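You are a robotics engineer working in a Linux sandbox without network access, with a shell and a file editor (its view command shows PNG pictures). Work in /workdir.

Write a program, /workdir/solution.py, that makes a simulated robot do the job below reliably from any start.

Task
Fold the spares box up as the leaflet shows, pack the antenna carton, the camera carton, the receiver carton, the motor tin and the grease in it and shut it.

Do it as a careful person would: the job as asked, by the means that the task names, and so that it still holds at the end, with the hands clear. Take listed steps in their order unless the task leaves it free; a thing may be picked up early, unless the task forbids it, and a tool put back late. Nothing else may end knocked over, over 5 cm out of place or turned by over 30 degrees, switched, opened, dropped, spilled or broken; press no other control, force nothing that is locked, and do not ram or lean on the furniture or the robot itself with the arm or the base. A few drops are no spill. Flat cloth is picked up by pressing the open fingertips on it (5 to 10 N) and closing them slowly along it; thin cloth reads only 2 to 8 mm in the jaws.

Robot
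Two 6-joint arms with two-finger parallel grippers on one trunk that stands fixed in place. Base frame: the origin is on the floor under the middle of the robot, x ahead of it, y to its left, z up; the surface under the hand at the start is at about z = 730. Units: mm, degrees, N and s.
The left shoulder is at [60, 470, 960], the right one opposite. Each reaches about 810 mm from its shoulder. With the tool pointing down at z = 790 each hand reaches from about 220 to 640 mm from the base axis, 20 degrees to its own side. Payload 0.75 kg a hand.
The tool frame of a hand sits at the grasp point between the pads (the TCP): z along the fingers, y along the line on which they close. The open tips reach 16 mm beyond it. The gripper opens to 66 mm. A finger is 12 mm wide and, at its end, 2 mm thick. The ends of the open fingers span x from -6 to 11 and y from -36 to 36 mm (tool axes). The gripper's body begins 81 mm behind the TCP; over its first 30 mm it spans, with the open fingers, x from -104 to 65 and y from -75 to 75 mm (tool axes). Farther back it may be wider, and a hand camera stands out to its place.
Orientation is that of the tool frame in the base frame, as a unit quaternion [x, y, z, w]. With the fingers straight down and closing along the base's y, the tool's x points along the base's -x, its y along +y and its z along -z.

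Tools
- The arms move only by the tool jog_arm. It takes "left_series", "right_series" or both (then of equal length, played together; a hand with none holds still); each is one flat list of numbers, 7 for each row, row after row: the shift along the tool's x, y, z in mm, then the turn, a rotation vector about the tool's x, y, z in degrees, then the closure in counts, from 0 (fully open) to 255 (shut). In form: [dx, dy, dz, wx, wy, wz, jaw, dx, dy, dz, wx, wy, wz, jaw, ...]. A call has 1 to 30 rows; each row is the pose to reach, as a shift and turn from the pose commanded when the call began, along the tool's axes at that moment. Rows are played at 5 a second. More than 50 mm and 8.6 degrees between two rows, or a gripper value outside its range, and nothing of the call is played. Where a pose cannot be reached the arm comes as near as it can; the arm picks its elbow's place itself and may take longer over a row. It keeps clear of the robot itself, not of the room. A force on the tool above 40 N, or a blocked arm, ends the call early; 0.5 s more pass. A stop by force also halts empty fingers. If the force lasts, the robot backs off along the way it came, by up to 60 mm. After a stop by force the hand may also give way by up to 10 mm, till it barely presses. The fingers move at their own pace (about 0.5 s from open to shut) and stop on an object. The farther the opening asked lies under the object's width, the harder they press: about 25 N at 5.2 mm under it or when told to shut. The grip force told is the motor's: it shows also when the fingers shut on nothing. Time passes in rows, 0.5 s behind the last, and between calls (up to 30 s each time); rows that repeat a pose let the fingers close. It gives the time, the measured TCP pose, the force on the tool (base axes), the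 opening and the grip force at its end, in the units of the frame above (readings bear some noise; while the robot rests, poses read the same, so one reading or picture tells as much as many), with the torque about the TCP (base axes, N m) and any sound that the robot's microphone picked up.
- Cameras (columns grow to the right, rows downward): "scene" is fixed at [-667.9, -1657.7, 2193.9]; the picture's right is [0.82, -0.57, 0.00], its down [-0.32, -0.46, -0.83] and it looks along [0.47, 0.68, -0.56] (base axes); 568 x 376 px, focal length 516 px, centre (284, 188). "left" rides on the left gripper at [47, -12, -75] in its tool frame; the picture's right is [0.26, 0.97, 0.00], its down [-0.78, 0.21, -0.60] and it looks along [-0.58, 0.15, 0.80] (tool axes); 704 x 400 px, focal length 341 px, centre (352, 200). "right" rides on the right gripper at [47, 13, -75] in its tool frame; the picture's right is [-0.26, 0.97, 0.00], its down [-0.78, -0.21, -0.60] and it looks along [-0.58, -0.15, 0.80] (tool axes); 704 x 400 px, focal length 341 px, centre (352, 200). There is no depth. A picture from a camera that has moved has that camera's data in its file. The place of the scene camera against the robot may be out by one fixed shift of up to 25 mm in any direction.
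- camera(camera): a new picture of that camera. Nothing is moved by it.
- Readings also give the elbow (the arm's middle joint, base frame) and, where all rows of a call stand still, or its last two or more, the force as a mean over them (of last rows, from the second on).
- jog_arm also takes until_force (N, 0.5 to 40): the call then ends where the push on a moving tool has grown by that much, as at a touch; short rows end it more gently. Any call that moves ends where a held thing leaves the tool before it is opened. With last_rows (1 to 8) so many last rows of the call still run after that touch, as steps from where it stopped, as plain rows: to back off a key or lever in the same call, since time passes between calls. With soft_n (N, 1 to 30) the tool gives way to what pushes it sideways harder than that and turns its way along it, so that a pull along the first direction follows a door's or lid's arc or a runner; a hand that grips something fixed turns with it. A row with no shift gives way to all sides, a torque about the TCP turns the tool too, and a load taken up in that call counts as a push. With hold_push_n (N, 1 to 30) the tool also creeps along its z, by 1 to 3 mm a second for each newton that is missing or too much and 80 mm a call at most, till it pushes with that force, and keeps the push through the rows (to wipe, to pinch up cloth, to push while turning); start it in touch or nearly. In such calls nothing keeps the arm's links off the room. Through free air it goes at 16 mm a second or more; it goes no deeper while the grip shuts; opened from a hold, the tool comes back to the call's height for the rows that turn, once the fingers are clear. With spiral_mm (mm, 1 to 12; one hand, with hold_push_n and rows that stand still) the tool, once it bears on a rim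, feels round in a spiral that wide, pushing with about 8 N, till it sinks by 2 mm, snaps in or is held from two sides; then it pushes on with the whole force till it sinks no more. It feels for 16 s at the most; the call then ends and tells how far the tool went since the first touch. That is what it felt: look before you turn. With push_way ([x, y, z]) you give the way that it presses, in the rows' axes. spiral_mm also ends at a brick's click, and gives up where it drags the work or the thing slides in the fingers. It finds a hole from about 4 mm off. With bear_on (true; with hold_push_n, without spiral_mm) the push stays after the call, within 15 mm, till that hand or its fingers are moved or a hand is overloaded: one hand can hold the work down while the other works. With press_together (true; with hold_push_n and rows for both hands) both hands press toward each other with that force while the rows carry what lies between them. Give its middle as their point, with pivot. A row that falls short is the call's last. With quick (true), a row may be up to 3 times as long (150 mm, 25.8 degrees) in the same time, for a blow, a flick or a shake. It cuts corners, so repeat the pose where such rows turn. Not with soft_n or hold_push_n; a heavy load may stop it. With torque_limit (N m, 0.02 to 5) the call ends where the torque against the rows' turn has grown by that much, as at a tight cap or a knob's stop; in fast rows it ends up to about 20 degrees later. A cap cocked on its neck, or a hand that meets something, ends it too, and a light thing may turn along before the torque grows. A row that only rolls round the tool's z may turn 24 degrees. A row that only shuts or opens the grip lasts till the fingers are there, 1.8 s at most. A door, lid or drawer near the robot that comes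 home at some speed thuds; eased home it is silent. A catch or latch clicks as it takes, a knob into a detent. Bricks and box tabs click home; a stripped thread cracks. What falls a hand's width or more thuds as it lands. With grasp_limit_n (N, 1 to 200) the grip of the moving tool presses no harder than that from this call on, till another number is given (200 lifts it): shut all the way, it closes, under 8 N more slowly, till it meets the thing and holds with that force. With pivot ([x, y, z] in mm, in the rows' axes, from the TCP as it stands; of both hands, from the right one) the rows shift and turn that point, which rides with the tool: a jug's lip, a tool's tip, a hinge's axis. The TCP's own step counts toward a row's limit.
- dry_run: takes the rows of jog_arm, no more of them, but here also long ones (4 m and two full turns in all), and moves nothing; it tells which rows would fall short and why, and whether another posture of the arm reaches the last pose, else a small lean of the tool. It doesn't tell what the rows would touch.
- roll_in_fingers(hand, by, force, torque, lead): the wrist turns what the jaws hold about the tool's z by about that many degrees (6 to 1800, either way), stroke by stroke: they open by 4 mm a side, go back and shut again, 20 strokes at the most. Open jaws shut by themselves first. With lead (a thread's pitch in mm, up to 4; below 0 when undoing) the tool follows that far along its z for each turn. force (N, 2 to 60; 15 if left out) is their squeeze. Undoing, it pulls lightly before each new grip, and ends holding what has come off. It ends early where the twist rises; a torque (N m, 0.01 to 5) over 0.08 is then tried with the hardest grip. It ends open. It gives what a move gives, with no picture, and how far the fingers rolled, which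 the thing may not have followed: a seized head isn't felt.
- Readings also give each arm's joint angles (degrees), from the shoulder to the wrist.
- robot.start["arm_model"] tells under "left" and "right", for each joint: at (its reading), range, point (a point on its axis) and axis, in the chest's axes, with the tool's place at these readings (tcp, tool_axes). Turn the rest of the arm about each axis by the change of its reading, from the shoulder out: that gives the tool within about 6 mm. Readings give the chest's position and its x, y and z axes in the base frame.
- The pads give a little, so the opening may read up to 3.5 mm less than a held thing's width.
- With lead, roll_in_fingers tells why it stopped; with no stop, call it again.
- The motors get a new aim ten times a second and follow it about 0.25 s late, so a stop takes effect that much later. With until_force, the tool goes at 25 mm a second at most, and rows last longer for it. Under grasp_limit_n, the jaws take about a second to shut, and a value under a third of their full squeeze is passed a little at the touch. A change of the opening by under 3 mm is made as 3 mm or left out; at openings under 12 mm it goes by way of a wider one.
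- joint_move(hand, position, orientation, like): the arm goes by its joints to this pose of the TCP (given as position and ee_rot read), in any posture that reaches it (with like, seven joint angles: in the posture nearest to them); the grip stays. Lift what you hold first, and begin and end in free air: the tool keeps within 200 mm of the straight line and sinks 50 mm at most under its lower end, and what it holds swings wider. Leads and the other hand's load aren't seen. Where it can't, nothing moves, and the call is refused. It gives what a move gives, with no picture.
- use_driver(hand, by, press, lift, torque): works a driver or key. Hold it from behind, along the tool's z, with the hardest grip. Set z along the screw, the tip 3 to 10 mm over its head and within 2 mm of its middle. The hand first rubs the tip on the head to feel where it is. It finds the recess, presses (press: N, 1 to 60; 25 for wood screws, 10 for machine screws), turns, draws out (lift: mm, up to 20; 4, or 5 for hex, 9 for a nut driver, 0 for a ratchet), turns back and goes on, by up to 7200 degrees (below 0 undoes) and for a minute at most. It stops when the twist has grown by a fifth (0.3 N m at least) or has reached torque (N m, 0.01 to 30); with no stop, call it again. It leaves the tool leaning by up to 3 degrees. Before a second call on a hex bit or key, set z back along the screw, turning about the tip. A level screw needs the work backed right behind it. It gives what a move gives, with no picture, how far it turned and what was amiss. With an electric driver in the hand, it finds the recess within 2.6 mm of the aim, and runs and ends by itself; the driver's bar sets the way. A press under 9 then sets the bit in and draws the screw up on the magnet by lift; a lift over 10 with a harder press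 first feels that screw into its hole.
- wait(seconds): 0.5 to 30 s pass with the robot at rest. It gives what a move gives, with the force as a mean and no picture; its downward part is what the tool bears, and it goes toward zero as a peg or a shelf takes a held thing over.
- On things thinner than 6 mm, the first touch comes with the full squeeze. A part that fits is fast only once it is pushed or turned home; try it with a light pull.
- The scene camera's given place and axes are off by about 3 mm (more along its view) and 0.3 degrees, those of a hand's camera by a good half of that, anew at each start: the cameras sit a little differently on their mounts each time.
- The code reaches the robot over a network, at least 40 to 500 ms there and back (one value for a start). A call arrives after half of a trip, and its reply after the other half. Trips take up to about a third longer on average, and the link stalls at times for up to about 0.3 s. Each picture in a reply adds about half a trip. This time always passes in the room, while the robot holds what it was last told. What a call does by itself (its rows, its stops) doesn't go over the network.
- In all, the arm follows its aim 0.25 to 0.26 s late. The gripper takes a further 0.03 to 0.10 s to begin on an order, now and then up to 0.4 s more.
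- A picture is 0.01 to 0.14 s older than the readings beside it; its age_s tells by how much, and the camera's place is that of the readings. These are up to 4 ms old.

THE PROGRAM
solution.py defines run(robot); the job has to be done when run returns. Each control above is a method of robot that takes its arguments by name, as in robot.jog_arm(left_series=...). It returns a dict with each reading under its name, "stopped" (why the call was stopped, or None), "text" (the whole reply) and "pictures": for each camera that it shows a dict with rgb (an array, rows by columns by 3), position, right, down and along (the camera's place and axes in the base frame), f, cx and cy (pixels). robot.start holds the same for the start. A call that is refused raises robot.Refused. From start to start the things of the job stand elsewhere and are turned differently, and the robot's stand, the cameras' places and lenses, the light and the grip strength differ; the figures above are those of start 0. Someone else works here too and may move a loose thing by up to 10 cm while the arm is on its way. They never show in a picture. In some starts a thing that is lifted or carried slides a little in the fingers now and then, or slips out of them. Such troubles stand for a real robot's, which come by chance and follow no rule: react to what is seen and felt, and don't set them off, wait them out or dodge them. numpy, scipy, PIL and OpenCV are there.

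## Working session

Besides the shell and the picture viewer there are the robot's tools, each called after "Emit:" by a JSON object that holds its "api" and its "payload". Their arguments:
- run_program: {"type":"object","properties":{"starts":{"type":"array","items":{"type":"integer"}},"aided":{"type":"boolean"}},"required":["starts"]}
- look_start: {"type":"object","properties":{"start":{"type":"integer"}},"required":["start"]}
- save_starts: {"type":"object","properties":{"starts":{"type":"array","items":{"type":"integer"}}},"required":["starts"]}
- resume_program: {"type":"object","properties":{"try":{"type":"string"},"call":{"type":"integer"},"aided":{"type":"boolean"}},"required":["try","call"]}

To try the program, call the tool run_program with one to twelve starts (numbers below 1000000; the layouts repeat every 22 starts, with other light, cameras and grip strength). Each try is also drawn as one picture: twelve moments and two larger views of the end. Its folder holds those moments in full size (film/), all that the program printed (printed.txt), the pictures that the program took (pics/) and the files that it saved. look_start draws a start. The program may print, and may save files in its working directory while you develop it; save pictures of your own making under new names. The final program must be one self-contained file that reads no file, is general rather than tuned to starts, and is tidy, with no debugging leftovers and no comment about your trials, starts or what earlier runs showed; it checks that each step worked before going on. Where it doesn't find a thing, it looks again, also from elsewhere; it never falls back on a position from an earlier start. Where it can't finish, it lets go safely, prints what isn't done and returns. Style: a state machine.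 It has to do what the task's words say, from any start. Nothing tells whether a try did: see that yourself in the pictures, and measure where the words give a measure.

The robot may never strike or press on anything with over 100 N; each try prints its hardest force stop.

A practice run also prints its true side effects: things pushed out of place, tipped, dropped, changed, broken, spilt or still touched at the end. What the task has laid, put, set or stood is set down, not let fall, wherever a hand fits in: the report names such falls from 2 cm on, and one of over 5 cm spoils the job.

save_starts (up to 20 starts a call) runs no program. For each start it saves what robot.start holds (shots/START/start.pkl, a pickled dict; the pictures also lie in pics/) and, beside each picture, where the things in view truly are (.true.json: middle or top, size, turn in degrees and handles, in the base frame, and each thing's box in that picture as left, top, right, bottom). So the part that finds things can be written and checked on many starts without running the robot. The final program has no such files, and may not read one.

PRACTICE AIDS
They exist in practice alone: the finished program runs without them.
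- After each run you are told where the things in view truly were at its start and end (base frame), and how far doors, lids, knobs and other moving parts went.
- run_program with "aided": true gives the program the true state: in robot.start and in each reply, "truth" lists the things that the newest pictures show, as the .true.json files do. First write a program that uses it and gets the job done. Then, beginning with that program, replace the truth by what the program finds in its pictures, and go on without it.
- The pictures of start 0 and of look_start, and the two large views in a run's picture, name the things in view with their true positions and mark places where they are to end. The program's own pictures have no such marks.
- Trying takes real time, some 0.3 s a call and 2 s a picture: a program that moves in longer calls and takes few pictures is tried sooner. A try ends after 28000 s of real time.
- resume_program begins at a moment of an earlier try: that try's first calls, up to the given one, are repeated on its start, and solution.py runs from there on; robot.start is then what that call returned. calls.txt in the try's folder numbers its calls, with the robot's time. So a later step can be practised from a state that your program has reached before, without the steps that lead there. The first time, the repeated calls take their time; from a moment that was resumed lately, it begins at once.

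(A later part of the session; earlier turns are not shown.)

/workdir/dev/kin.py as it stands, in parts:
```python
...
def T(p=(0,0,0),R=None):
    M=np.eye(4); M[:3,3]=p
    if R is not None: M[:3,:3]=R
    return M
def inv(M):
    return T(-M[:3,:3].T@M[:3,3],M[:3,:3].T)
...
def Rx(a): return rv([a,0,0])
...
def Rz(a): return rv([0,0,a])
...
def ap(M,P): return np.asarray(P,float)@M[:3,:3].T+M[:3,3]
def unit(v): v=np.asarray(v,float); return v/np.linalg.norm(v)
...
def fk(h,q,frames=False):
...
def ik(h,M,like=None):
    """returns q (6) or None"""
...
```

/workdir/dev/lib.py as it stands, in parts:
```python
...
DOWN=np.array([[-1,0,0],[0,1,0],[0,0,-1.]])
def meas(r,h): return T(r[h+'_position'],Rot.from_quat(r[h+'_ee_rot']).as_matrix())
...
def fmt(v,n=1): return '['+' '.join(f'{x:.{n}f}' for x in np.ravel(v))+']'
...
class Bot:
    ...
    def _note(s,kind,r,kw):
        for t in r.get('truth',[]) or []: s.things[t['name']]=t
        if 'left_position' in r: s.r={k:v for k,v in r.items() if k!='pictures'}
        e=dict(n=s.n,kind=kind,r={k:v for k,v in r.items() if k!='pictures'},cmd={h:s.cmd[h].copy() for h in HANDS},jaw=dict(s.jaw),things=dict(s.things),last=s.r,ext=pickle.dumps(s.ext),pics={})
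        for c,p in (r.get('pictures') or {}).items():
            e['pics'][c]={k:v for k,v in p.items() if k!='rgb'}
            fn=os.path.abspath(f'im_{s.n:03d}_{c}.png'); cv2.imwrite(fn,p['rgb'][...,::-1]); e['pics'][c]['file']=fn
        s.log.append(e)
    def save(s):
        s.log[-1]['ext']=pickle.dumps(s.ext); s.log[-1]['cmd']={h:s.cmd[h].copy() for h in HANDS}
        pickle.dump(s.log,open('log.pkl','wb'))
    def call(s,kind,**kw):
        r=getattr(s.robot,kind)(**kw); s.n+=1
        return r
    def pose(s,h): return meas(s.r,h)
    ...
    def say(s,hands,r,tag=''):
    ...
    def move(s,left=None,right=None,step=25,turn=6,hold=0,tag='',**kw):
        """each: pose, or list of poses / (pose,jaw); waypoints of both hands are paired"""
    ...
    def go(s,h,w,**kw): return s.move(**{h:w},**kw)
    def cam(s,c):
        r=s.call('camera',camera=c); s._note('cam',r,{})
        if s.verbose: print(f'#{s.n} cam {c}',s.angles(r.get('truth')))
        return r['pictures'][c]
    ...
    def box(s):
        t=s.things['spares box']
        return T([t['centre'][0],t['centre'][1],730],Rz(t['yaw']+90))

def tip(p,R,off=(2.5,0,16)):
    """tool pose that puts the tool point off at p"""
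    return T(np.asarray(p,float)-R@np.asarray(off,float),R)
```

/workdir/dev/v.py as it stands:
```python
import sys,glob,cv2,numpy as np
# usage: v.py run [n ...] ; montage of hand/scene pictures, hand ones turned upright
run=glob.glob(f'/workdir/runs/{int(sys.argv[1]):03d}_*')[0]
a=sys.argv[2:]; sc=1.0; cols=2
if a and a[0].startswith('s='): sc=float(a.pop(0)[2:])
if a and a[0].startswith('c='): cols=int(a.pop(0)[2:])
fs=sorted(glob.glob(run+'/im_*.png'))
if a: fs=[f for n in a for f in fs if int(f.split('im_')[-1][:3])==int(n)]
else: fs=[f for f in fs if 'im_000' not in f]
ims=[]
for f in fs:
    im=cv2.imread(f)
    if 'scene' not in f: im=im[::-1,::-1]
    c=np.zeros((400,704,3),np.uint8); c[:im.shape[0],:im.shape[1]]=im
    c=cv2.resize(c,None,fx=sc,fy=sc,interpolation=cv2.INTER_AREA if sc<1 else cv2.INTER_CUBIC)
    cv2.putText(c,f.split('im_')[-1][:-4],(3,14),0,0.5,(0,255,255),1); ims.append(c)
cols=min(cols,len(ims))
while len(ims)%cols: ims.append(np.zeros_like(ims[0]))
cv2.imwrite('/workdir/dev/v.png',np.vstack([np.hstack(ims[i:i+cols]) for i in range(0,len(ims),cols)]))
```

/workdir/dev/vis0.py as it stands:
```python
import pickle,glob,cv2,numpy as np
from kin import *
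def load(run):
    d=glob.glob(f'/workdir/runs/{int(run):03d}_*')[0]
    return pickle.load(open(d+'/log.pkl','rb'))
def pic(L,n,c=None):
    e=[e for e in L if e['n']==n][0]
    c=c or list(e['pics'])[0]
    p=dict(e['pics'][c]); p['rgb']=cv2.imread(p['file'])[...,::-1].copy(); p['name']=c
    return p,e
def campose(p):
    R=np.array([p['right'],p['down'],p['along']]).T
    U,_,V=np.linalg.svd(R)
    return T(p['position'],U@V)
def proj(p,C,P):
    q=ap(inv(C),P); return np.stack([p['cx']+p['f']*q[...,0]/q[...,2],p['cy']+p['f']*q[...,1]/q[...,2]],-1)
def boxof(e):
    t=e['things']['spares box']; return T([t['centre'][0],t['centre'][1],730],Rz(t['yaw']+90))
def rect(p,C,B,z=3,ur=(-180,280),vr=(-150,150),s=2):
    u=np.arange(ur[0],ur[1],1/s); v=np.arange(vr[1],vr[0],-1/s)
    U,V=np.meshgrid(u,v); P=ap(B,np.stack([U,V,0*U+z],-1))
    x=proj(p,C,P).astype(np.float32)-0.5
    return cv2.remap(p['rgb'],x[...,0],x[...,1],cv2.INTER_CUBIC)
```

View /workdir/dev/v.png

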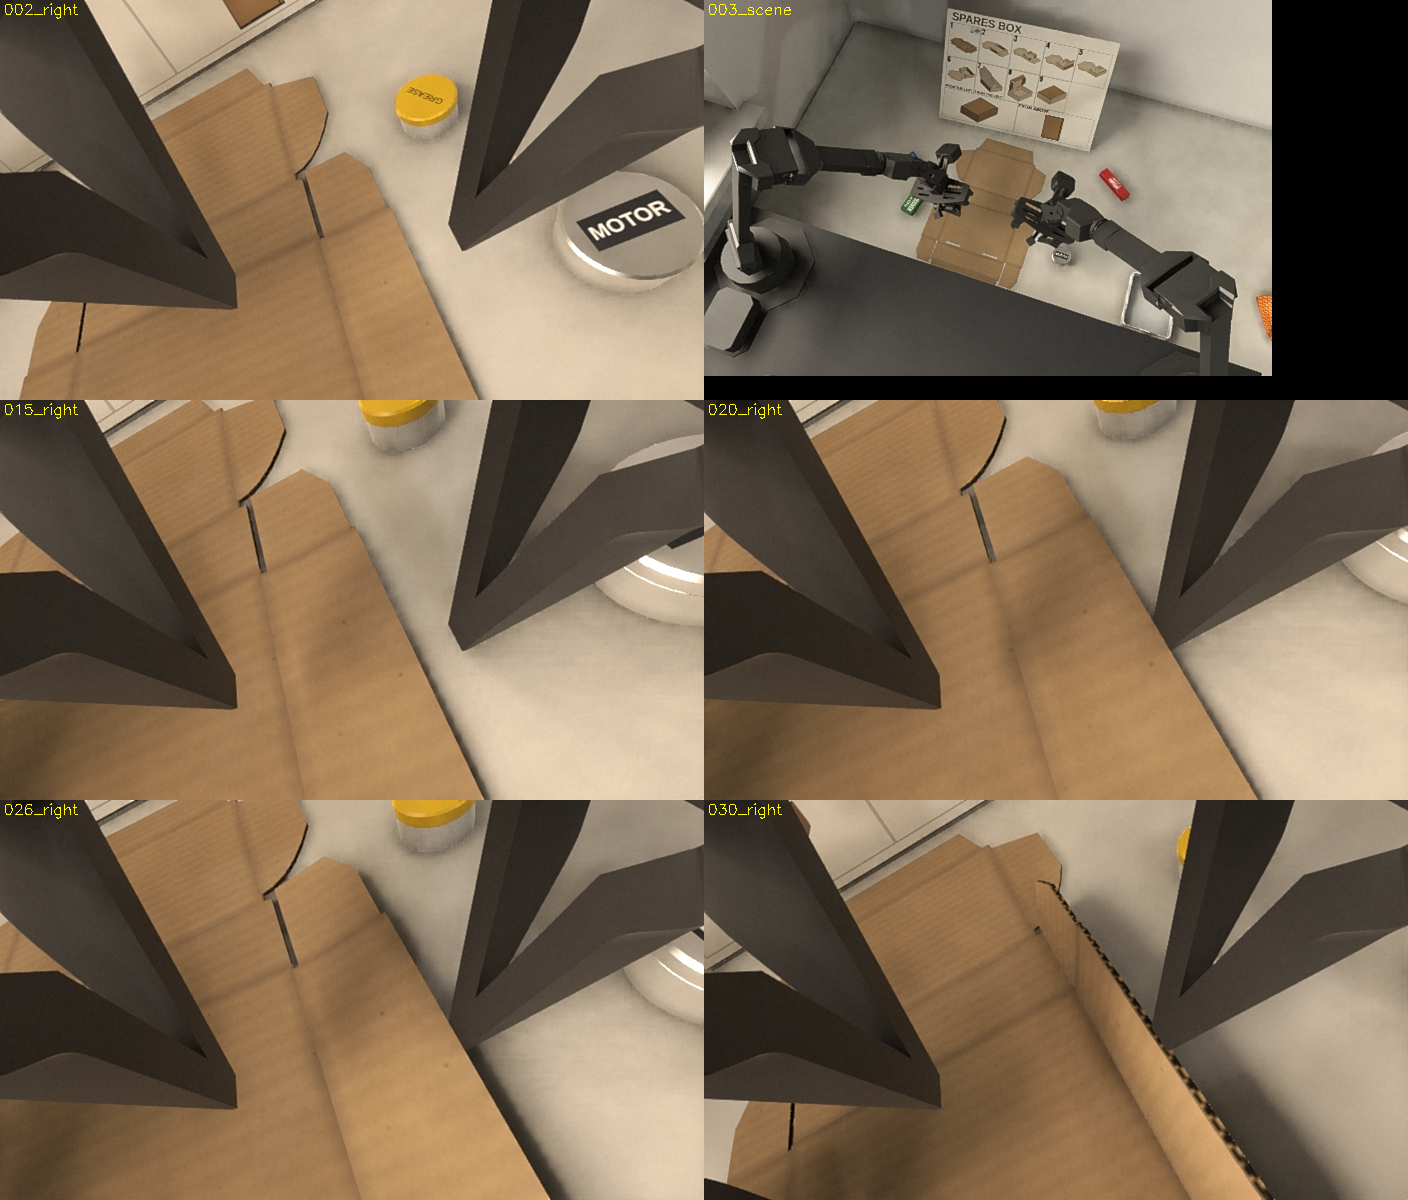

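```bash
cd /workdir/dev; cat >> kin.py <<'E'
def jac(h,q):
    """6x6, per radian of each reading: linear in mm, angular in rad"""
    M,F=fk(h,q,True); s=-1 if h=='left' else 1
    ax=[s*F[0][:3,2],F[1][:3,1],F[2][:3,1],s*F[3][:3,0],F[4][:3,1],s*F[5][:3,0]]
    return np.array([np.r_[np.cross(a,M[:3,3]-f[:3,3]),a] for a,f in zip(ax,F)]).T
E
cat > stiff.py <<'E'
from vis0 import *
from lib import meas,fmt
import sys
np.set_printoptions(precision=2,suppress=True,linewidth=200)
for run in sys.argv[1:]:
  L=load(run)
  for h in ('left','right'):
    print(h)
    for e in L:
        if e['kind']!='jog': continue
        r=e['r']; M=meas(r,h); q=np.array(r[h+'_joint angles'])[[0,1,3,4,5,6]]
        q=ik(h,M,q); qc=ik(h,e['cmd'][h],q)
        if qc is None: continue
        J=jac(h,q); tau=J.T@np.r_[np.array(r[h+'_wrist_force'])/1000,r[h+'_moment']]
        if h=='left' and run=='5' and e['n']>10: continue
        print(e['n'],fmt(q,0),'dq',fmt(q-qc,2),'tau',fmt(tau,2))
E
python3 stiff.py 5
```

```text
left
1 [45 24 113 37 29 15] dq [-0.04 -0.55 -0.62 -1.46 0.30 1.33] tau [-0.34 -1.15 -0.87 0.00 -0.16 -0.04]
4 [45 31 114 46 24 5] dq [-0.01 -0.47 -0.42 -1.38 0.19 1.30] tau [0.21 -0.66 -0.31 -0.03 0.16 -0.09]
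5 [45 32 114 48 23 2] dq [-0.04 -0.55 -0.29 -1.07 0.12 1.10] tau [-0.08 -1.04 -0.75 0.07 0.01 -0.02]
6 [45 32 114 49 23 2] dq [-0.01 -0.44 -0.19 -1.27 0.19 1.29] tau [0.54 -0.89 0.22 -0.00 0.54 -0.04]
7 [45 33 114 50 23 0] dq [-0.03 -0.48 -0.16 -1.32 0.20 1.34] tau [0.27 -1.16 0.25 -0.02 0.51 -0.03]
8 [45 33 114 51 22 -1] dq [-0.00 -1.03 -0.00 -1.18 0.17 1.41] tau [0.26 -3.44 0.77 -0.06 1.16 -0.04]
9 [45 33 114 52 22 -2] dq [-0.06 -1.49 -0.03 -1.20 0.39 1.50] tau [0.34 -5.94 0.39 0.01 1.62 -0.05]
10 [45 33 114 53 22 -2] dq [-0.10 -1.46 -0.04 -0.87 0.40 1.15] tau [0.61 -5.93 0.35 0.00 1.61 -0.08]
right
1 [52 28 100 21 37 37] dq [0.11 -0.60 -0.36 -0.27 0.40 0.24] tau [0.11 -1.47 -1.08 0.13 -0.18 -0.00]
4 [52 28 100 21 37 37] dq [0.08 -0.59 -0.23 -0.06 0.19 0.13] tau [0.27 -0.79 -0.75 0.06 -0.11 -0.05]
5 [52 28 100 21 37 37] dq [0.09 -0.56 -0.21 -0.04 0.14 0.11] tau [0.12 -1.09 -0.70 0.01 -0.04 -0.07]
6 [52 28 100 21 37 37] dq [0.08 -0.50 -0.31 -0.09 0.33 0.17] tau [-0.04 -0.84 -0.86 0.07 -0.20 -0.01]
7 [52 28 100 21 37 37] dq [0.08 -0.49 -0.28 -0.07 0.30 0.14] tau [-0.16 -1.28 -0.68 0.03 0.03 0.00]
8 [52 28 100 21 37 37] dq [0.07 -0.51 -0.22 -0.05 0.26 0.11] tau [0.05 -0.77 -0.77 0.07 -0.14 -0.03]
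9 [52 28 101 21 37 37] dq [0.09 -0.56 -0.05 -0.13 0.04 0.26] tau [-0.15 -1.04 -0.57 -0.02 -0.01 -0.03]
10 [52 34 101 24 31 33] dq [0.09 -0.66 -0.28 -0.32 0.18 0.47] tau [0.08 -1.19 -0.99 0.07 -0.19 -0.04]
11 [52 35 101 25 30 32] dq [0.10 -0.59 -0.16 -0.27 0.16 0.43] tau [0.09 -1.09 -0.52 -0.02 0.07 -0.06]
12 [52 36 101 25 30 32] dq [0.05 -0.47 -0.29 -0.36 0.31 0.59] tau [-0.07 -0.48 0.46 -0.12 0.45 -0.05]
13 [52 36 101 26 29 31] dq [0.05 -0.46 -0.15 -0.06 0.13 0.30] tau [0.01 -0.92 0.01 -0.04 0.29 -0.04]
14 [52 37 101 26 29 30] dq [0.03 -0.57 -0.06 -0.07 0.15 0.30] tau [-0.11 -0.75 -0.16 -0.03 0.16 -0.03]
16 [52 37 99 25 29 32] dq [-0.61 -0.65 0.51 0.23 0.11 0.05] tau [-0.04 -0.71 2.10 -0.15 1.15 0.06]
17 [52 38 98 24 30 34] dq [-0.80 -0.54 0.19 -0.21 0.49 0.17] tau [-0.33 -1.32 2.83 -0.32 1.82 0.06]
18 [53 39 97 23 31 35] dq [-0.91 -0.69 0.52 -0.24 0.59 -0.03] tau [-0.79 -1.60 2.67 -0.34 1.75 0.09]
19 [53 39 96 22 32 36] dq [-1.35 -0.89 0.86 -0.64 1.29 0.39] tau [-0.94 -2.67 5.33 -0.65 3.75 0.16]
21 [53 39 96 22 32 36] dq [-1.13 0.54 0.36 -0.57 0.48 -0.01] tau [-1.52 1.76 3.01 -0.58 1.10 0.03]
22 [53 39 95 21 33 37] dq [-1.26 1.20 0.34 -0.35 0.33 -0.63] tau [-1.33 3.45 2.80 -0.61 0.55 -0.04]
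24 [53 39 95 21 34 37] dq [-1.43 1.53 0.61 -0.23 0.20 -0.86] tau [-1.52 3.82 3.15 -0.69 0.63 -0.04]
25 [53 39 94 19 36 39] dq [-1.71 1.78 0.90 -0.61 0.51 -0.64] tau [-1.84 4.77 4.13 -0.85 1.03 -0.00]
27 [53 39 92 18 38 40] dq [-2.33 1.49 1.12 -1.05 0.96 -1.00] tau [-3.09 4.30 5.89 -1.38 2.22 -0.05]
28 [53 39 90 17 39 42] dq [-2.94 0.77 1.33 -1.23 1.23 -0.95] tau [-3.33 2.19 6.84 -1.53 3.63 -0.04]
29 [54 39 86 17 41 45] dq [-2.61 -0.56 0.15 -0.80 1.39 0.13] tau [-2.71 -5.08 0.63 -0.88 2.09 -0.04]
```

```bash
cd /workdir; cat > solution.py <<'E'
import sys; sys.path.insert(0,'/workdir/dev')
from lib import *
def run(robot):
    b=Bot(robot,('005_start6',31))
    try:
        B=b.box(); P=lambda u,v,z: ap(B,[u,v,z])
        RR=Rx(20)@DOWN; off=(2.5,-33,16)
        def W(t):
            r=b.call('wait',seconds=t); b._note('wait',r,{}); b.say(['right'],r,'wait')
        W(2)
        for v,z in ((-86,36),(-76,36),(-66,30),(-56,20),(-50,12)):
            b.go('right',tip(P(0,v,z),RR,off),tag=f'push {v}',step=4,hold=5)
            b.go('right',tip(P(0,-135,36),RR,off),tag='back',step=10)
            W(2)
        W(10); W(30)
        b.cam('right')
    finally: b.save()
E
```

```text
(no output)
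```

Emit:
{"api": "resume_program", "payload": {"try": "005_start6", "call": 31, "aided": true}}

```text
start 6: the program ran to its end; ended at 123 s after 19 calls; force stops 0; side effects: spares box is still touched; picture: runs/006_start6/film.png
truly, at the start (base frame, mm): spares box middle [322.0, 60.0, 731.0], turned -90.0 degrees; antenna carton middle [547.0, -234.0, 740.0], turned 53.0 degrees; spares box inside top [324.0, 60.0, 733.0], turned -90.0 degrees; camera carton middle [442.0, 286.0, 740.0], turned 54.0 degrees; receiver carton middle [334.0, 242.0, 739.0], turned 167.0 degrees; motor tin middle [316.0, -153.0, 741.0], turned -92.0 degrees; grease middle [427.0, -118.0, 740.0], turned 28.0 degrees; spares box right side middle [321.0, -49.0, 731.0], turned to 0.0 degrees (shut 90.0, open 0.0); spares box right back ear middle [405.0, -50.0, 731.0], turned to 0.0 degrees (shut 90.0, open 0.0); spares box right front ear middle [235.0, -49.0, 731.0], turned to -0.0 degrees (shut 90.0, open 0.0); spares box left side middle [323.0, 169.0, 731.0], turned to 0.0 degrees (shut 90.0, open 0.0); spares box left back ear middle [406.0, 168.0, 731.0], turned to 0.0 degrees (shut 90.0, open 0.0); spares box right lid wing middle [487.0, -40.0, 731.0], turned to 0.0 degrees (shut 90.0, open 0.0); spares box left front ear middle [236.0, 169.0, 731.0], turned to -0.0 degrees (shut 90.0, open 0.0); spares box back wall middle [406.0, 59.0, 731.0], turned to -0.0 degrees (shut 90.0, open 0.0); spares box left lid wing middle [489.0, 157.0, 731.0], turned to 0.0 degrees (shut 90.0, open 0.0)
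truly, at the end (base frame, mm): spares box middle [333.0, 58.0, 731.0], turned -88.0 degrees; antenna carton middle [547.0, -234.0, 740.0], turned 53.0 degrees; spares box inside top [335.0, 58.0, 733.0], turned -88.0 degrees; camera carton middle [442.0, 286.0, 740.0], turned 54.0 degrees; receiver carton middle [334.0, 242.0, 739.0], turned 167.0 degrees; motor tin middle [316.0, -153.0, 741.0], turned -92.0 degrees; grease middle [427.0, -118.0, 740.0], turned 28.0 degrees; spares box right side middle [338.0, -47.0, 745.0], turned to 37.0 degrees (shut 90.0, open 0.0); spares box left side middle [328.0, 167.0, 732.0], turned to 0.1 degrees (shut 90.0, open 0.0); spares box right back ear middle [421.0, -43.0, 745.0], turned to 0.0 degrees (shut 90.0, open 0.0); spares box back wall middle [417.0, 61.0, 732.0], turned to 0.1 degrees (shut 90.0, open 0.0); spares box right front ear middle [251.0, -50.0, 745.0], turned to -0.0 degrees (shut 90.0, open 0.0); spares box left back ear middle [412.0, 170.0, 732.0], turned to 0.1 degrees (shut 90.0, open 0.0); spares box front wall middle [249.0, 54.0, 731.0], turned to 0.0 degrees (shut 90.0, open 0.0); spares box left front ear middle [242.0, 163.0, 732.0], turned to 0.0 degrees (shut 90.0, open 0.0); spares box wall top middle [223.0, 53.0, 732.0], turned to -0.0 degrees (shut 90.0, open 0.0)
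truly, parts that move: spares box right side turns from 90 (shut) to 0 (open) degrees: 0 at the start, 0 to 92.6 on the way, 37 at the end; spares box right back ear turns from 90 (shut) to 0 (open) degrees: 0 at the start, 0 to 0 on the way, 0 at the end; spares box right front ear turns from 90 (shut) to 0 (open) degrees: -0 at the start, -0 to -0 on the way, -0 at the end; spares box left side turns from 90 (shut) to 0 (open) degrees: 0 at the start, 0 to 0.1 on the way, 0.1 at the end; spares box left back ear turns from 90 (shut) to 0 (open) degrees: 0 at the start, 0 to 0.1 on the way, 0.1 at the end; spares box right lid wing turns from 90 (shut) to 0 (open) degrees: 0 at the start, 0 to 0 on the way, 0 at the end; spares box left front ear turns from 90 (shut) to 0 (open) degrees: -0 at the start, -0 to -0 on the way, 0 at the end; spares box back wall turns from 90 (shut) to 0 (open) degrees: -0 at the start, -0 to 0.1 on the way, 0.1 at the end
.1 -4.4] gap=65.9/0.1 box=[333.0, 61.0, 731.0] yaw=-87.0 tilt=0 RS=42
#35 t=39.1 wait | R p=[340.1 -49.7 784.0] e=[-1.5 -1.4 -8.3] er=[-0.8 0.7 0.1] F=[5.2 5.6 -3.4] gap=65.9/0.0 box=[333.0, 61.0, 731.0] yaw=-87.0 tilt=0 RS=42
#36 t=43.8 push -76 | R p=[339.4 9.2 793.7] e=[0.9 -1.4 1.4] er=[0.0 0.0 0.0] F=[-4.8 -7.0 1.5] gap=65.9/0.1 box=[333.0, 60.0, 731.0] yaw=-87.0 tilt=0 RS=42
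#37 t=45.7 back | R p=[340.3 -48.6 783.5] e=[-1.3 -0.3 -8.8] er=[-0.8 0.7 0.1] F=[5.1 6.5 -4.6] gap=65.9/0.1 box=[333.0, 60.0, 731.0] yaw=-87.0 tilt=0 RS=37
#38 t=48.4 wait | R p=[340.0 -49.1 783.8] e=[-1.6 -0.8 -8.5] er=[-0.8 0.7 0.1] F=[4.5 6.8 -4.4] gap=65.9/0.1 box=[333.0, 60.0, 731.0] yaw=-87.0 tilt=0 RS=37
#39 t=53.6 push -66 | R p=[338.9 19.5 788.4] e=[0.9 -1.1 2.1] er=[0.0 -0.1 0.1] F=[-5.1 -7.1 1.2] gap=65.9/0.0 box=[333.0, 60.0, 731.0] yaw=-87.0 tilt=0 RS=37
#40 t=55.7 back | R p=[340.9 -48.6 783.8] e=[-0.7 -0.3 -8.5] er=[-0.8 0.7 0.1] F=[5.5 6.1 -4.5] gap=65.9/0.2 box=[333.0, 59.0, 731.0] yaw=-88.0 tilt=0 RS=37
#41 t=58.4 wait | R p=[340.7 -48.9 784.1] e=[-0.9 -0.6 -8.2] er=[-0.8 0.7 0.1] F=[4.5 6.7 -4.3] gap=65.9/0.2 box=[333.0, 59.0, 731.0] yaw=-88.0 tilt=0 RS=37
#42 t=64.3 push -56 | R p=[338.5 29.6 778.0] e=[1.1 -1.0 1.7] er=[-0.1 -0.1 -0.0] F=[-4.8 -7.2 1.7] gap=65.9/0.1 box=[333.0, 59.0, 731.0] yaw=-88.0 tilt=0 RS=37
#43 t=66.8 back | R p=[340.9 -48.5 783.1] e=[-0.7 -0.2 -9.2] er=[-0.8 0.7 0.1] F=[6.2 7.6 -3.6] gap=65.9/0.0 box=[333.0, 59.0, 731.0] yaw=-88.0 tilt=0 RS=37
#44 t=69.5 wait | R p=[340.4 -49.0 783.8] e=[-1.2 -0.7 -8.5] er=[-0.8 0.7 0.1] F=[5.2 6.9 -3.2] gap=65.9/0.0 box=[333.0, 59.0, 731.0] yaw=-88.0 tilt=0 RS=37
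#45 t=75.8 push -50 | R p=[339.4 34.9 770.0] e=[2.3 -1.7 1.7] er=[-0.1 -0.1 -0.0] F=[-5.1 -7.7 1.7] gap=65.9/0.0 box=[333.0, 59.0, 731.0] yaw=-88.0 tilt=0 RS=37
#46 t=78.2 back | R p=[340.6 -48.5 784.0] e=[-1.0 -0.2 -8.3] er=[-0.8 0.7 0.1] F=[5.5 7.2 -3.4] gap=65.9/0.0 box=[333.0, 59.0, 731.0] yaw=-88.0 tilt=0 RS=37
#47 t=80.9 wait | R p=[340.2 -48.9 784.3] e=[-1.4 -0.6 -8.0] er=[-0.8 0.7 0.1] F=[5.1 6.2 -4.4] gap=65.9/0.0 box=[333.0, 58.0, 731.0] yaw=-88.0 tilt=0 RS=37
#48 t=91.6 wait | R p=[340.2 -48.8 785.6] e=[-1.4 -0.5 -6.7] er=[-0.7 0.6 -0.0] F=[1.6 3.9 -1.5] gap=65.9/0.0 box=[333.0, 58.0, 731.0] yaw=-88.0 tilt=0 RS=37
#49 t=122.3 wait | R p=[340.7 -48.4 789.1] e=[-0.9 -0.1 -3.2] er=[-0.4 0.3 0.1] F=[1.2 0.6 -1.9] gap=65.9/0.0 box=[333.0, 58.0, 731.0] yaw=-88.0 tilt=0 RS=37
#50 cam right  box=[333.0, 58.0, 731.0] yaw=-88.0 tilt=0 RS=37
```

```bash
cd /workdir; head -4 runs/006_start6/printed.txt; cat runs/006_start6/calls.txt | tail -22 | head -5
```

```text
#32 t=32.3 wait | R p=[342.4 -9.7 800.7] e=[17.9 -9.2 6.4] er=[0.0 -0.6 -1.4] F=[0.1 -8.9 9.1] gap=65.9/0.0 box=[332.0, 61.0, 731.0] yaw=-87.0 tilt=0 RS=77
#33 t=34.8 push -86 | R p=[341.7 2.1 802.7] e=[2.7 1.4 10.4] er=[0.7 -0.3 -0.8] F=[-5.7 -8.0 8.9] gap=65.7/0.0 box=[332.0, 61.0, 731.0] yaw=-87.0 tilt=0 RS=93
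#34 t=36.5 back | R p=[340.5 -49.2 783.8] e=[-1.1 -0.9 -8.5] er=[-0.9 0.7 0.1] F=[6.0 7.1 -4.4] gap=65.9/0.1 box=[333.0, 61.0, 731.0] yaw=-87.0 tilt=0 RS=42
#35 t=39.1 wait | R p=[340.1 -49.7 784.0] e=[-1.5 -1.4 -8.3] er=[-0.8 0.7 0.1] F=[5.2 5.6 -3.4] gap=65.9/0.0 box=[333.0, 61.0, 731.0] yaw=-87.0 tilt=0 RS=42
29 29.1 s jog_arm
30 29.2 s camera
31 29.5 s camera
32 32.3 s wait
33 34.8 s jog_arm
```

```bash
cd /workdir; cat > solution.py <<'E'
import sys; sys.path.insert(0,'/workdir/dev')
from lib import *
def run(robot):
    b=Bot(robot,('006_start6',35)); b.verbose=False
    try:
        B=b.box(); P=lambda u,v,z: ap(B,[u,v,z])
        RR=Rx(20)@DOWN; off=(2.5,-33,16)
        def S(tag):
            t=ap(inv(B)@b.pose('right'),off)
            print(b.n,tag,fmt(t),fmt(b.r['right_wrist_force']),b.things['spares box right side']['now'],b.things['spares box']['centre'])
        def W(t):
            r=b.call('wait',seconds=t); b._note('wait',r,{}); S('wait')
        A=lambda a,r=30: tip(P(0,-86-r*np.cos(np.radians(a)),r*np.sin(np.radians(a))),RR,off)
        out=tip(P(0,-145,12),RR,off)
        b.go('right',[tip(P(0,-150,36),RR,off),out],step=10); S('out')
        for top in (90,110,130,150,170,185):
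            b.go('right',[A(a) for a in range(20,top+1,10)],step=6,hold=3); S(f'push {top}')
            b.go('right',[A(a) for a in range(top,19,-10)]+[out],step=6); S('back')
            W(2)
        W(10); W(30)
        b.cam('right')
    finally: b.save()
E
```

```text
(no output)
```

Emit:
{"api": "resume_program", "payload": {"try": "006_start6", "call": 35, "aided": true}}

```text
start 6: the program ran to its end; ended at 154 s after 22 calls; force stops 0; side effects: spares box is still touched; picture: runs/007_start6/film.png
truly, at the start (base frame, mm): spares box middle [322.0, 60.0, 731.0], turned -90.0 degrees; antenna carton middle [547.0, -234.0, 740.0], turned 53.0 degrees; spares box inside top [324.0, 60.0, 733.0], turned -90.0 degrees; camera carton middle [442.0, 286.0, 740.0], turned 54.0 degrees; receiver carton middle [334.0, 242.0, 739.0], turned 167.0 degrees; motor tin middle [316.0, -153.0, 741.0], turned -92.0 degrees; grease middle [427.0, -118.0, 740.0], turned 28.0 degrees; spares box right side middle [321.0, -49.0, 731.0], turned to 0.0 degrees (shut 90.0, open 0.0); spares box right back ear middle [405.0, -50.0, 731.0], turned to 0.0 degrees (shut 90.0, open 0.0); spares box right front ear middle [235.0, -49.0, 731.0], turned to -0.0 degrees (shut 90.0, open 0.0); spares box left side middle [323.0, 169.0, 731.0], turned to 0.0 degrees (shut 90.0, open 0.0); spares box left back ear middle [406.0, 168.0, 731.0], turned to 0.0 degrees (shut 90.0, open 0.0); spares box right lid wing middle [487.0, -40.0, 731.0], turned to 0.0 degrees (shut 90.0, open 0.0); spares box left front ear middle [236.0, 169.0, 731.0], turned to -0.0 degrees (shut 90.0, open 0.0); spares box back wall middle [406.0, 59.0, 731.0], turned to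 -0.0 degrees (shut 90.0, open 0.0); spares box left lid wing middle [489.0, 157.0, 731.0], turned to 0.0 degrees (shut 90.0, open 0.0)
truly, at the end (base frame, mm): spares box middle [335.0, 59.0, 731.0], turned -87.0 degrees; antenna carton middle [547.0, -234.0, 740.0], turned 53.0 degrees; spares box inside top [337.0, 59.0, 733.0], turned -87.0 degrees; camera carton middle [442.0, 286.0, 740.0], turned 54.0 degrees; receiver carton middle [334.0, 242.0, 739.0], turned 167.0 degrees; motor tin middle [316.0, -153.0, 741.0], turned -92.0 degrees; grease middle [427.0, -118.0, 740.0], turned 28.0 degrees; spares box right side middle [340.0, -29.0, 754.0], turned to 86.3 degrees (shut 90.0, open 0.0); spares box left side middle [329.0, 168.0, 732.0], turned to 0.1 degrees (shut 90.0, open 0.0); spares box right back ear middle [419.0, -41.0, 753.0], turned to -39.0 degrees (shut 90.0, open 0.0); spares box right front ear middle [261.0, -51.0, 753.0], turned to -38.9 degrees (shut 90.0, open 0.0); spares box back wall middle [419.0, 63.0, 732.0], turned to 0.1 degrees (shut 90.0, open 0.0); spares box left back ear middle [413.0, 172.0, 732.0], turned to 0.1 degrees (shut 90.0, open 0.0); spares box front wall middle [251.0, 54.0, 732.0], turned to 0.0 degrees (shut 90.0, open 0.0); spares box left front ear middle [243.0, 163.0, 732.0], turned to 0.0 degrees (shut 90.0, open 0.0); spares box wall top middle [225.0, 53.0, 732.0], turned to -0.0 degrees (shut 90.0, open 0.0)
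truly, parts that move: spares box right side turns from 90 (shut) to 0 (open) degrees: 0 at the start, 0 to 160.6 on the way, 86.3 at the end; spares box right back ear turns from 90 (shut) to 0 (open) degrees: 0 at the start, -77.4 to 0 on the way, -39 at the end; spares box right front ear turns from 90 (shut) to 0 (open) degrees: -0 at the start, -77.4 to -0 on the way, -38.9 at the end; spares box left side turns from 90 (shut) to 0 (open) degrees: 0 at the start, 0 to 0.1 on the way, 0.1 at the end; spares box left back ear turns from 90 (shut) to 0 (open) degrees: 0 at the start, 0 to 0.1 on the way, 0.1 at the end; spares box right lid wing turns from 90 (shut) to 0 (open) degrees: 0 at the start, 0 to 0 on the way, 0 at the end; spares box left front ear turns from 90 (shut) to 0 (open) degrees: -0 at the start, -0 to -0 on the way, 0 at the end; spares box back wall turns from 90 (shut) to 0 (open) degrees: -0 at the start, -0 to 0.1 on the way, 0.1 at the end
36 out [0.2 -146.2 15.3] [-2.9 -3.4 3.1] 42.2 [333.0, 60.0, 731.0]
37 push 90 [1.9 -91.2 30.3] [-6.1 -9.2 2.6] 84.9 [333.0, 60.0, 731.0]
38 back [-2.1 -144.5 4.0] [6.1 7.4 -5.7] 48.1 [333.0, 60.0, 731.0]
39 wait [-2.1 -144.6 4.4] [5.1 5.5 -4.0] 48.1 [333.0, 60.0, 731.0]
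40 push 110 [1.9 -80.7 29.0] [-6.4 -10.6 3.2] 106.2 [333.0, 60.0, 731.0]
41 back [-1.8 -145.4 4.8] [5.2 6.8 -5.1] 55.1 [333.0, 60.0, 731.0]
42 wait [-2.0 -145.6 4.8] [5.4 6.7 -4.0] 55.1 [333.0, 59.0, 731.0]
43 push 130 [1.7 -70.7 24.5] [-5.6 -10.0 3.4] 128.7 [333.0, 59.0, 731.0]
44 back [-1.8 -145.5 3.9] [6.5 7.1 -4.3] 67.7 [333.0, 59.0, 731.0]
45 wait [-2.0 -145.6 4.1] [3.8 5.5 -3.8] 67.7 [333.0, 59.0, 731.0]
46 push 150 [1.9 -65.3 19.6] [-8.0 -15.7 11.0] 142.4 [333.0, 59.0, 731.0]
47 back [-1.9 -144.6 4.5] [5.4 6.3 -4.2] 77.2 [333.0, 59.0, 731.0]
48 wait [-2.0 -144.8 4.8] [5.8 6.7 -4.1] 77.2 [333.0, 59.0, 731.0]
49 push 170 [3.8 -61.4 16.4] [-8.6 -17.4 17.1] 150.5 [335.0, 60.0, 731.0]
50 back [-3.0 -144.7 3.9] [5.1 6.3 -4.5] 85.0 [335.0, 60.0, 731.0]
51 wait [-3.1 -144.9 4.2] [5.0 5.8 -4.3] 85.0 [335.0, 60.0, 731.0]
52 push 185 [2.4 -59.2 12.0] [-9.7 -18.1 19.7] 160.6 [335.0, 60.0, 731.0]
53 back [-2.6 -144.6 4.4] [5.4 7.5 -3.7] 86.7 [335.0, 60.0, 731.0]
54 wait [-2.8 -145.0 4.8] [5.6 6.5 -4.2] 86.3 [335.0, 60.0, 731.0]
55 wait [-2.3 -145.4 6.3] [3.0 4.2 -2.7] 86.3 [335.0, 59.0, 731.0]
56 wait [-1.3 -145.1 9.3] [1.7 0.8 -2.1] 86.3 [335.0, 59.0, 731.0]
```

```bash
cd /workdir
cat >> dev/lib.py <<'E'
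CAM={'left':T([46.5,-13.4,-75.4],np.array([[.2562,-.7773,-.5746],[.9666,.2039,.1552],[-.0035,-.5952,.8036]])),
     'right':T([47.1,12.0,-75.9],np.array([[-.257,-.7748,-.5776],[.9664,-.2061,-.1535],[0,-.5976,.8018]]))}
for _M in CAM.values():
    _U,_,_V=np.linalg.svd(_M[:3,:3]); _M[:3,:3]=_U@_V
def lookat(h,pos,target,down):
    z=unit(np.array(target,float)-pos); x=unit(np.cross(down,z)); y=np.cross(z,x)
    return T(pos,np.array([x,y,z]).T)@inv(CAM[h])
E
cat > solution.py <<'E'
import sys; sys.path.insert(0,'/workdir/dev')
from lib import *
def run(robot):
    b=Bot(robot); b.verbose=False
    try:
        M=lookat('right',[350,-170,960],[350,120,990],[0,0,1])
        print(ik('right',M))
        b.move(left=T([350,120,900],DOWN),right=M)
        for a,j in ((0,0),(0,255),(45,255),(90,255),(90,0),(-45,0),(-90,0),(-90,255)):
            b.go('left',(T([350,120,900],Rz(a)@DOWN),j),hold=3); b.cam('right')
            print(b.n,a,j,b.r['left_position'],b.r['right_position'])
        for j in (0,64,128,192,230,255):
            b.go('left',(T([350,200,900],DOWN),j),hold=3); b.cam('left'); print(b.n,j,b.r['left_finger_gap'])
    finally: b.save()
E
```

```text
(no output)
```

Emit:
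{"api": "run_program", "payload": {"starts": [6]}}

```text
start 6: the program ran to its end; ended at 43 s after 29 calls; force stops 0; side effects: none; picture: runs/008_start6/film.png
truly, at the start (base frame, mm): spares box middle [322.0, 60.0, 731.0], turned -90.0 degrees; antenna carton middle [547.0, -234.0, 740.0], turned 53.0 degrees; spares box inside top [324.0, 60.0, 733.0], turned -90.0 degrees; camera carton middle [442.0, 286.0, 740.0], turned 54.0 degrees; receiver carton middle [334.0, 242.0, 739.0], turned 167.0 degrees; motor tin middle [316.0, -153.0, 741.0], turned -92.0 degrees; grease middle [427.0, -118.0, 740.0], turned 28.0 degrees; spares box right side middle [321.0, -49.0, 731.0], turned to 0.0 degrees (shut 90.0, open 0.0); spares box right back ear middle [405.0, -50.0, 731.0], turned to 0.0 degrees (shut 90.0, open 0.0); spares box right front ear middle [235.0, -49.0, 731.0], turned to -0.0 degrees (shut 90.0, open 0.0); spares box left side middle [323.0, 169.0, 731.0], turned to 0.0 degrees (shut 90.0, open 0.0); spares box left back ear middle [406.0, 168.0, 731.0], turned to 0.0 degrees (shut 90.0, open 0.0); spares box right lid wing middle [487.0, -40.0, 731.0], turned to 0.0 degrees (shut 90.0, open 0.0); spares box left front ear middle [236.0, 169.0, 731.0], turned to -0.0 degrees (shut 90.0, open 0.0); spares box back wall middle [406.0, 59.0, 731.0], turned to -0.0 degrees (shut 90.0, open 0.0); spares box left lid wing middle [489.0, 157.0, 731.0], turned to 0.0 degrees (shut 90.0, open 0.0)
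truly, at the end (base frame, mm): spares box middle [322.0, 60.0, 731.0], turned -90.0 degrees; antenna carton middle [547.0, -234.0, 740.0], turned 53.0 degrees; spares box inside top [324.0, 60.0, 733.0], turned -90.0 degrees; camera carton middle [442.0, 286.0, 740.0], turned 54.0 degrees; receiver carton middle [334.0, 242.0, 739.0], turned 167.0 degrees; motor tin middle [316.0, -153.0, 741.0], turned -92.0 degrees; grease middle [427.0, -118.0, 740.0], turned 28.0 degrees; spares box left side middle [323.0, 169.0, 731.0], turned to 0.0 degrees (shut 90.0, open 0.0); spares box left back ear middle [406.0, 168.0, 731.0], turned to 0.0 degrees (shut 90.0, open 0.0); spares box left front ear middle [236.0, 169.0, 731.0], turned to -0.0 degrees (shut 90.0, open 0.0); spares box left lid wing middle [489.0, 157.0, 731.0], turned to 0.0 degrees (shut 90.0, open 0.0); spares box back wall middle [406.0, 59.0, 731.0], turned to -0.0 degrees (shut 90.0, open 0.0); spares box right side middle [321.0, -49.0, 731.0], turned to 0.0 degrees (shut 90.0, open 0.0); spares box right back ear middle [405.0, -50.0, 731.0], turned to 0.0 degrees (shut 90.0, open 0.0); spares box front wall middle [238.0, 60.0, 731.0], turned to -0.0 degrees (shut 90.0, open 0.0); spares box lid middle [485.0, 59.0, 731.0], turned to -0.0 degrees (shut 90.0, open 0.0)
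truly, parts that move: spares box right side turns from 90 (shut) to 0 (open) degrees: 0 at the start, 0 to 0 on the way, 0 at the end; spares box right back ear turns from 90 (shut) to 0 (open) degrees: 0 at the start, 0 to 0 on the way, 0 at the end; spares box right front ear turns from 90 (shut) to 0 (open) degrees: -0 at the start, -0 to -0 on the way, -0 at the end; spares box left side turns from 90 (shut) to 0 (open) degrees: 0 at the start, 0 to 0 on the way, 0 at the end; spares box left back ear turns from 90 (shut) to 0 (open) degrees: 0 at the start, 0 to 0 on the way, 0 at the end; spares box right lid wing turns from 90 (shut) to 0 (open) degrees: 0 at the start, 0 to 0 on the way, 0 at the end; spares box left front ear turns from 90 (shut) to 0 (open) degrees: -0 at the start, -0 to -0 on the way, -0 at the end; spares box back wall turns from 90 (shut) to 0 (open) degrees: -0 at the start, -0 to -0 on the way, -0 at the end
[  37.04956941   11.85895939  114.11606353   80.86394645   43.97675922
 -126.43634764]
3 0 0 [349.8, 123.7, 901.5] [347.6, -81.2, 964.1]
5 0 255 [350.5, 122.4, 901.1] [347.9, -80.8, 964.3]
7 45 255 [350.6, 121.0, 901.0] [348.2, -80.5, 964.6]
9 90 255 [350.9, 120.8, 900.9] [348.6, -80.5, 964.8]
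11 90 0 [350.9, 120.8, 900.8] [348.7, -80.4, 964.9]
13 -45 0 [350.9, 120.7, 900.5] [349.0, -80.2, 965.0]
15 -90 0 [350.8, 120.6, 900.3] [349.1, -80.1, 964.9]
17 -90 255 [351.0, 120.7, 900.3] [349.1, -80.1, 964.8]
19 0 65.9
21 64 49.0
23 128 33.1
25 192 16.0
27 230 6.1
29 255 0.0
```

```bash
cd /workdir; python3 dev/v.py 8 3 5 9 11 13 15
```

```text
(no output)
```

View /workdir/dev/v.png

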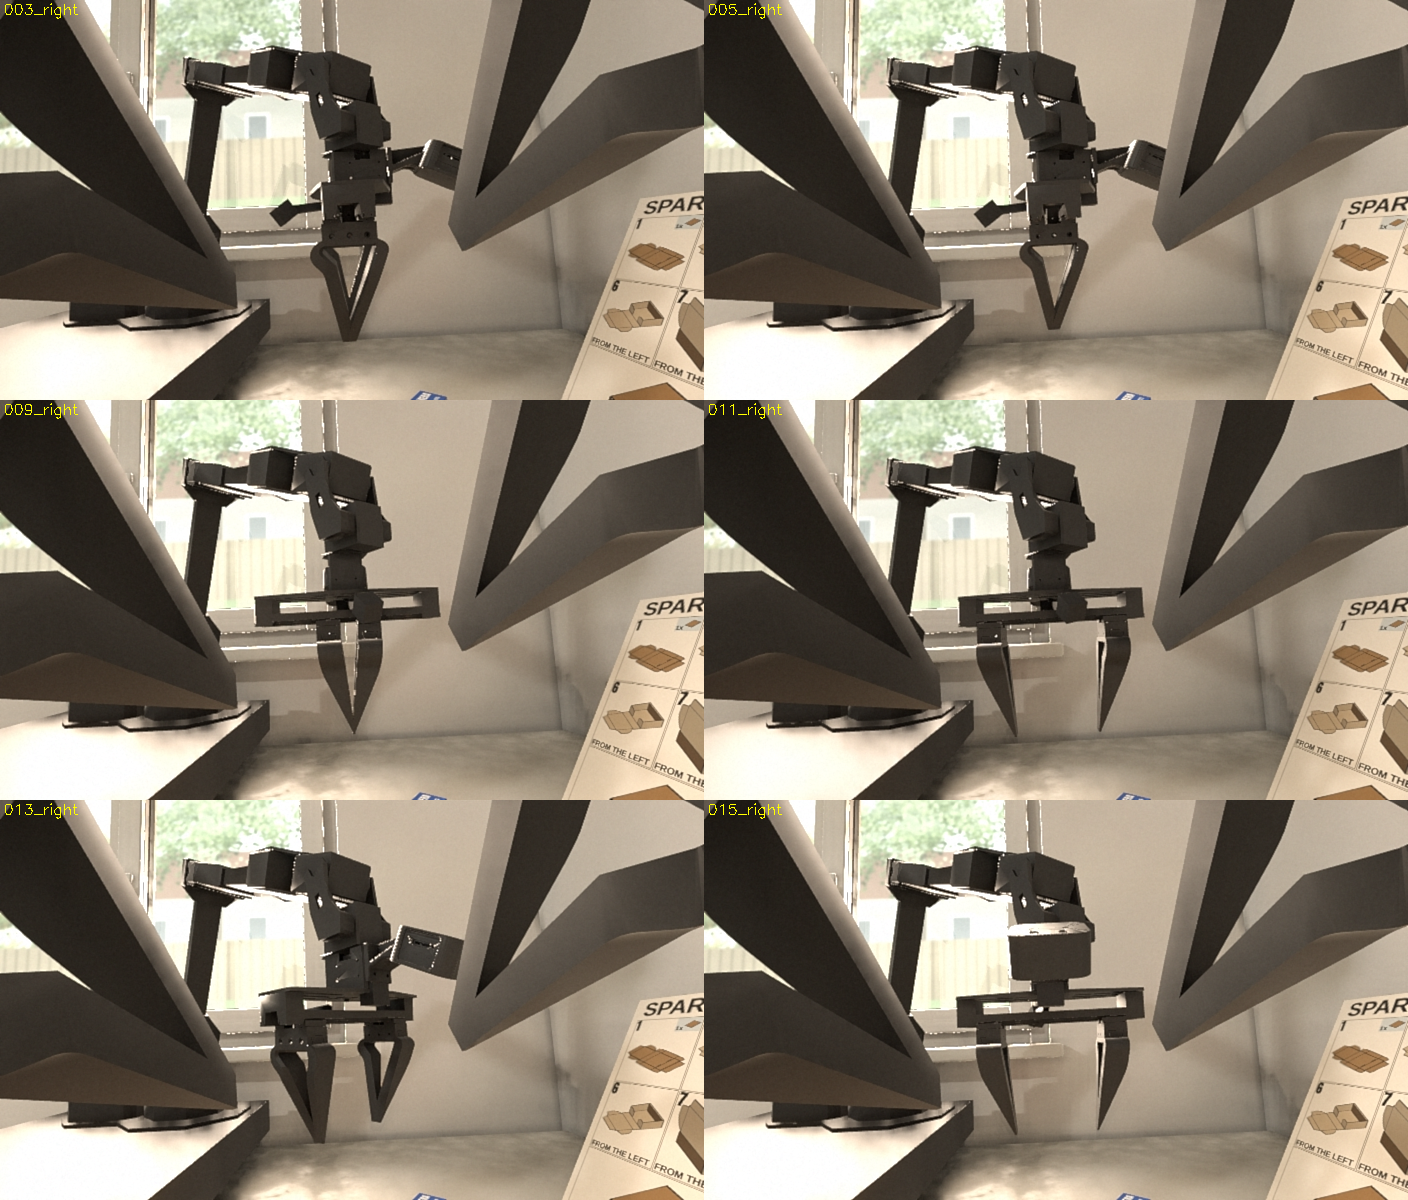

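```bash
cd /workdir/dev; python3 -c "
from vis0 import *
from lib import meas
L=load(8); ims=[]; s=3.6
for n,ax,off in [(5,0,0),(9,1,6),(11,1,6)]:
    p,e=pic(L,n); M=meas(e['last'],'left')
    a=np.arange(-110,70,1/s) if ax==0 else np.arange(-85,85,1/s); z=np.arange(-210,30,1/s)
    A,Z=np.meshgrid(a,z); P=np.zeros(A.shape+(3,)); P[...,ax]=A; P[...,1-ax]=off; P[...,2]=Z
    x=proj(p,campose(p),ap(M,P)).astype(np.float32)-0.5
    im=cv2.remap((255*(p['rgb']/255.)**0.6).astype(np.uint8),x[...,0],x[...,1],cv2.INTER_CUBIC)[...,::-1].copy()
    for v in range(-100,100,20):
        c=int((v-a[0])*s); cv2.line(im,(c,0),(c,999),(0,255,0) if v else (0,0,255),1); cv2.putText(im,str(v),(c+2,12),0,0.4,(0,0,255))
    for v in range(-200,30,20):
        c=int((v-z[0])*s); cv2.line(im,(0,c),(999,c),(0,255,0) if v else (0,0,255),1); cv2.putText(im,str(v),(2,c-2),0,0.4,(0,0,255))
    ims.append(im)
cv2.imwrite('v.png',np.hstack(ims))
"
```

```text
(no output)
```

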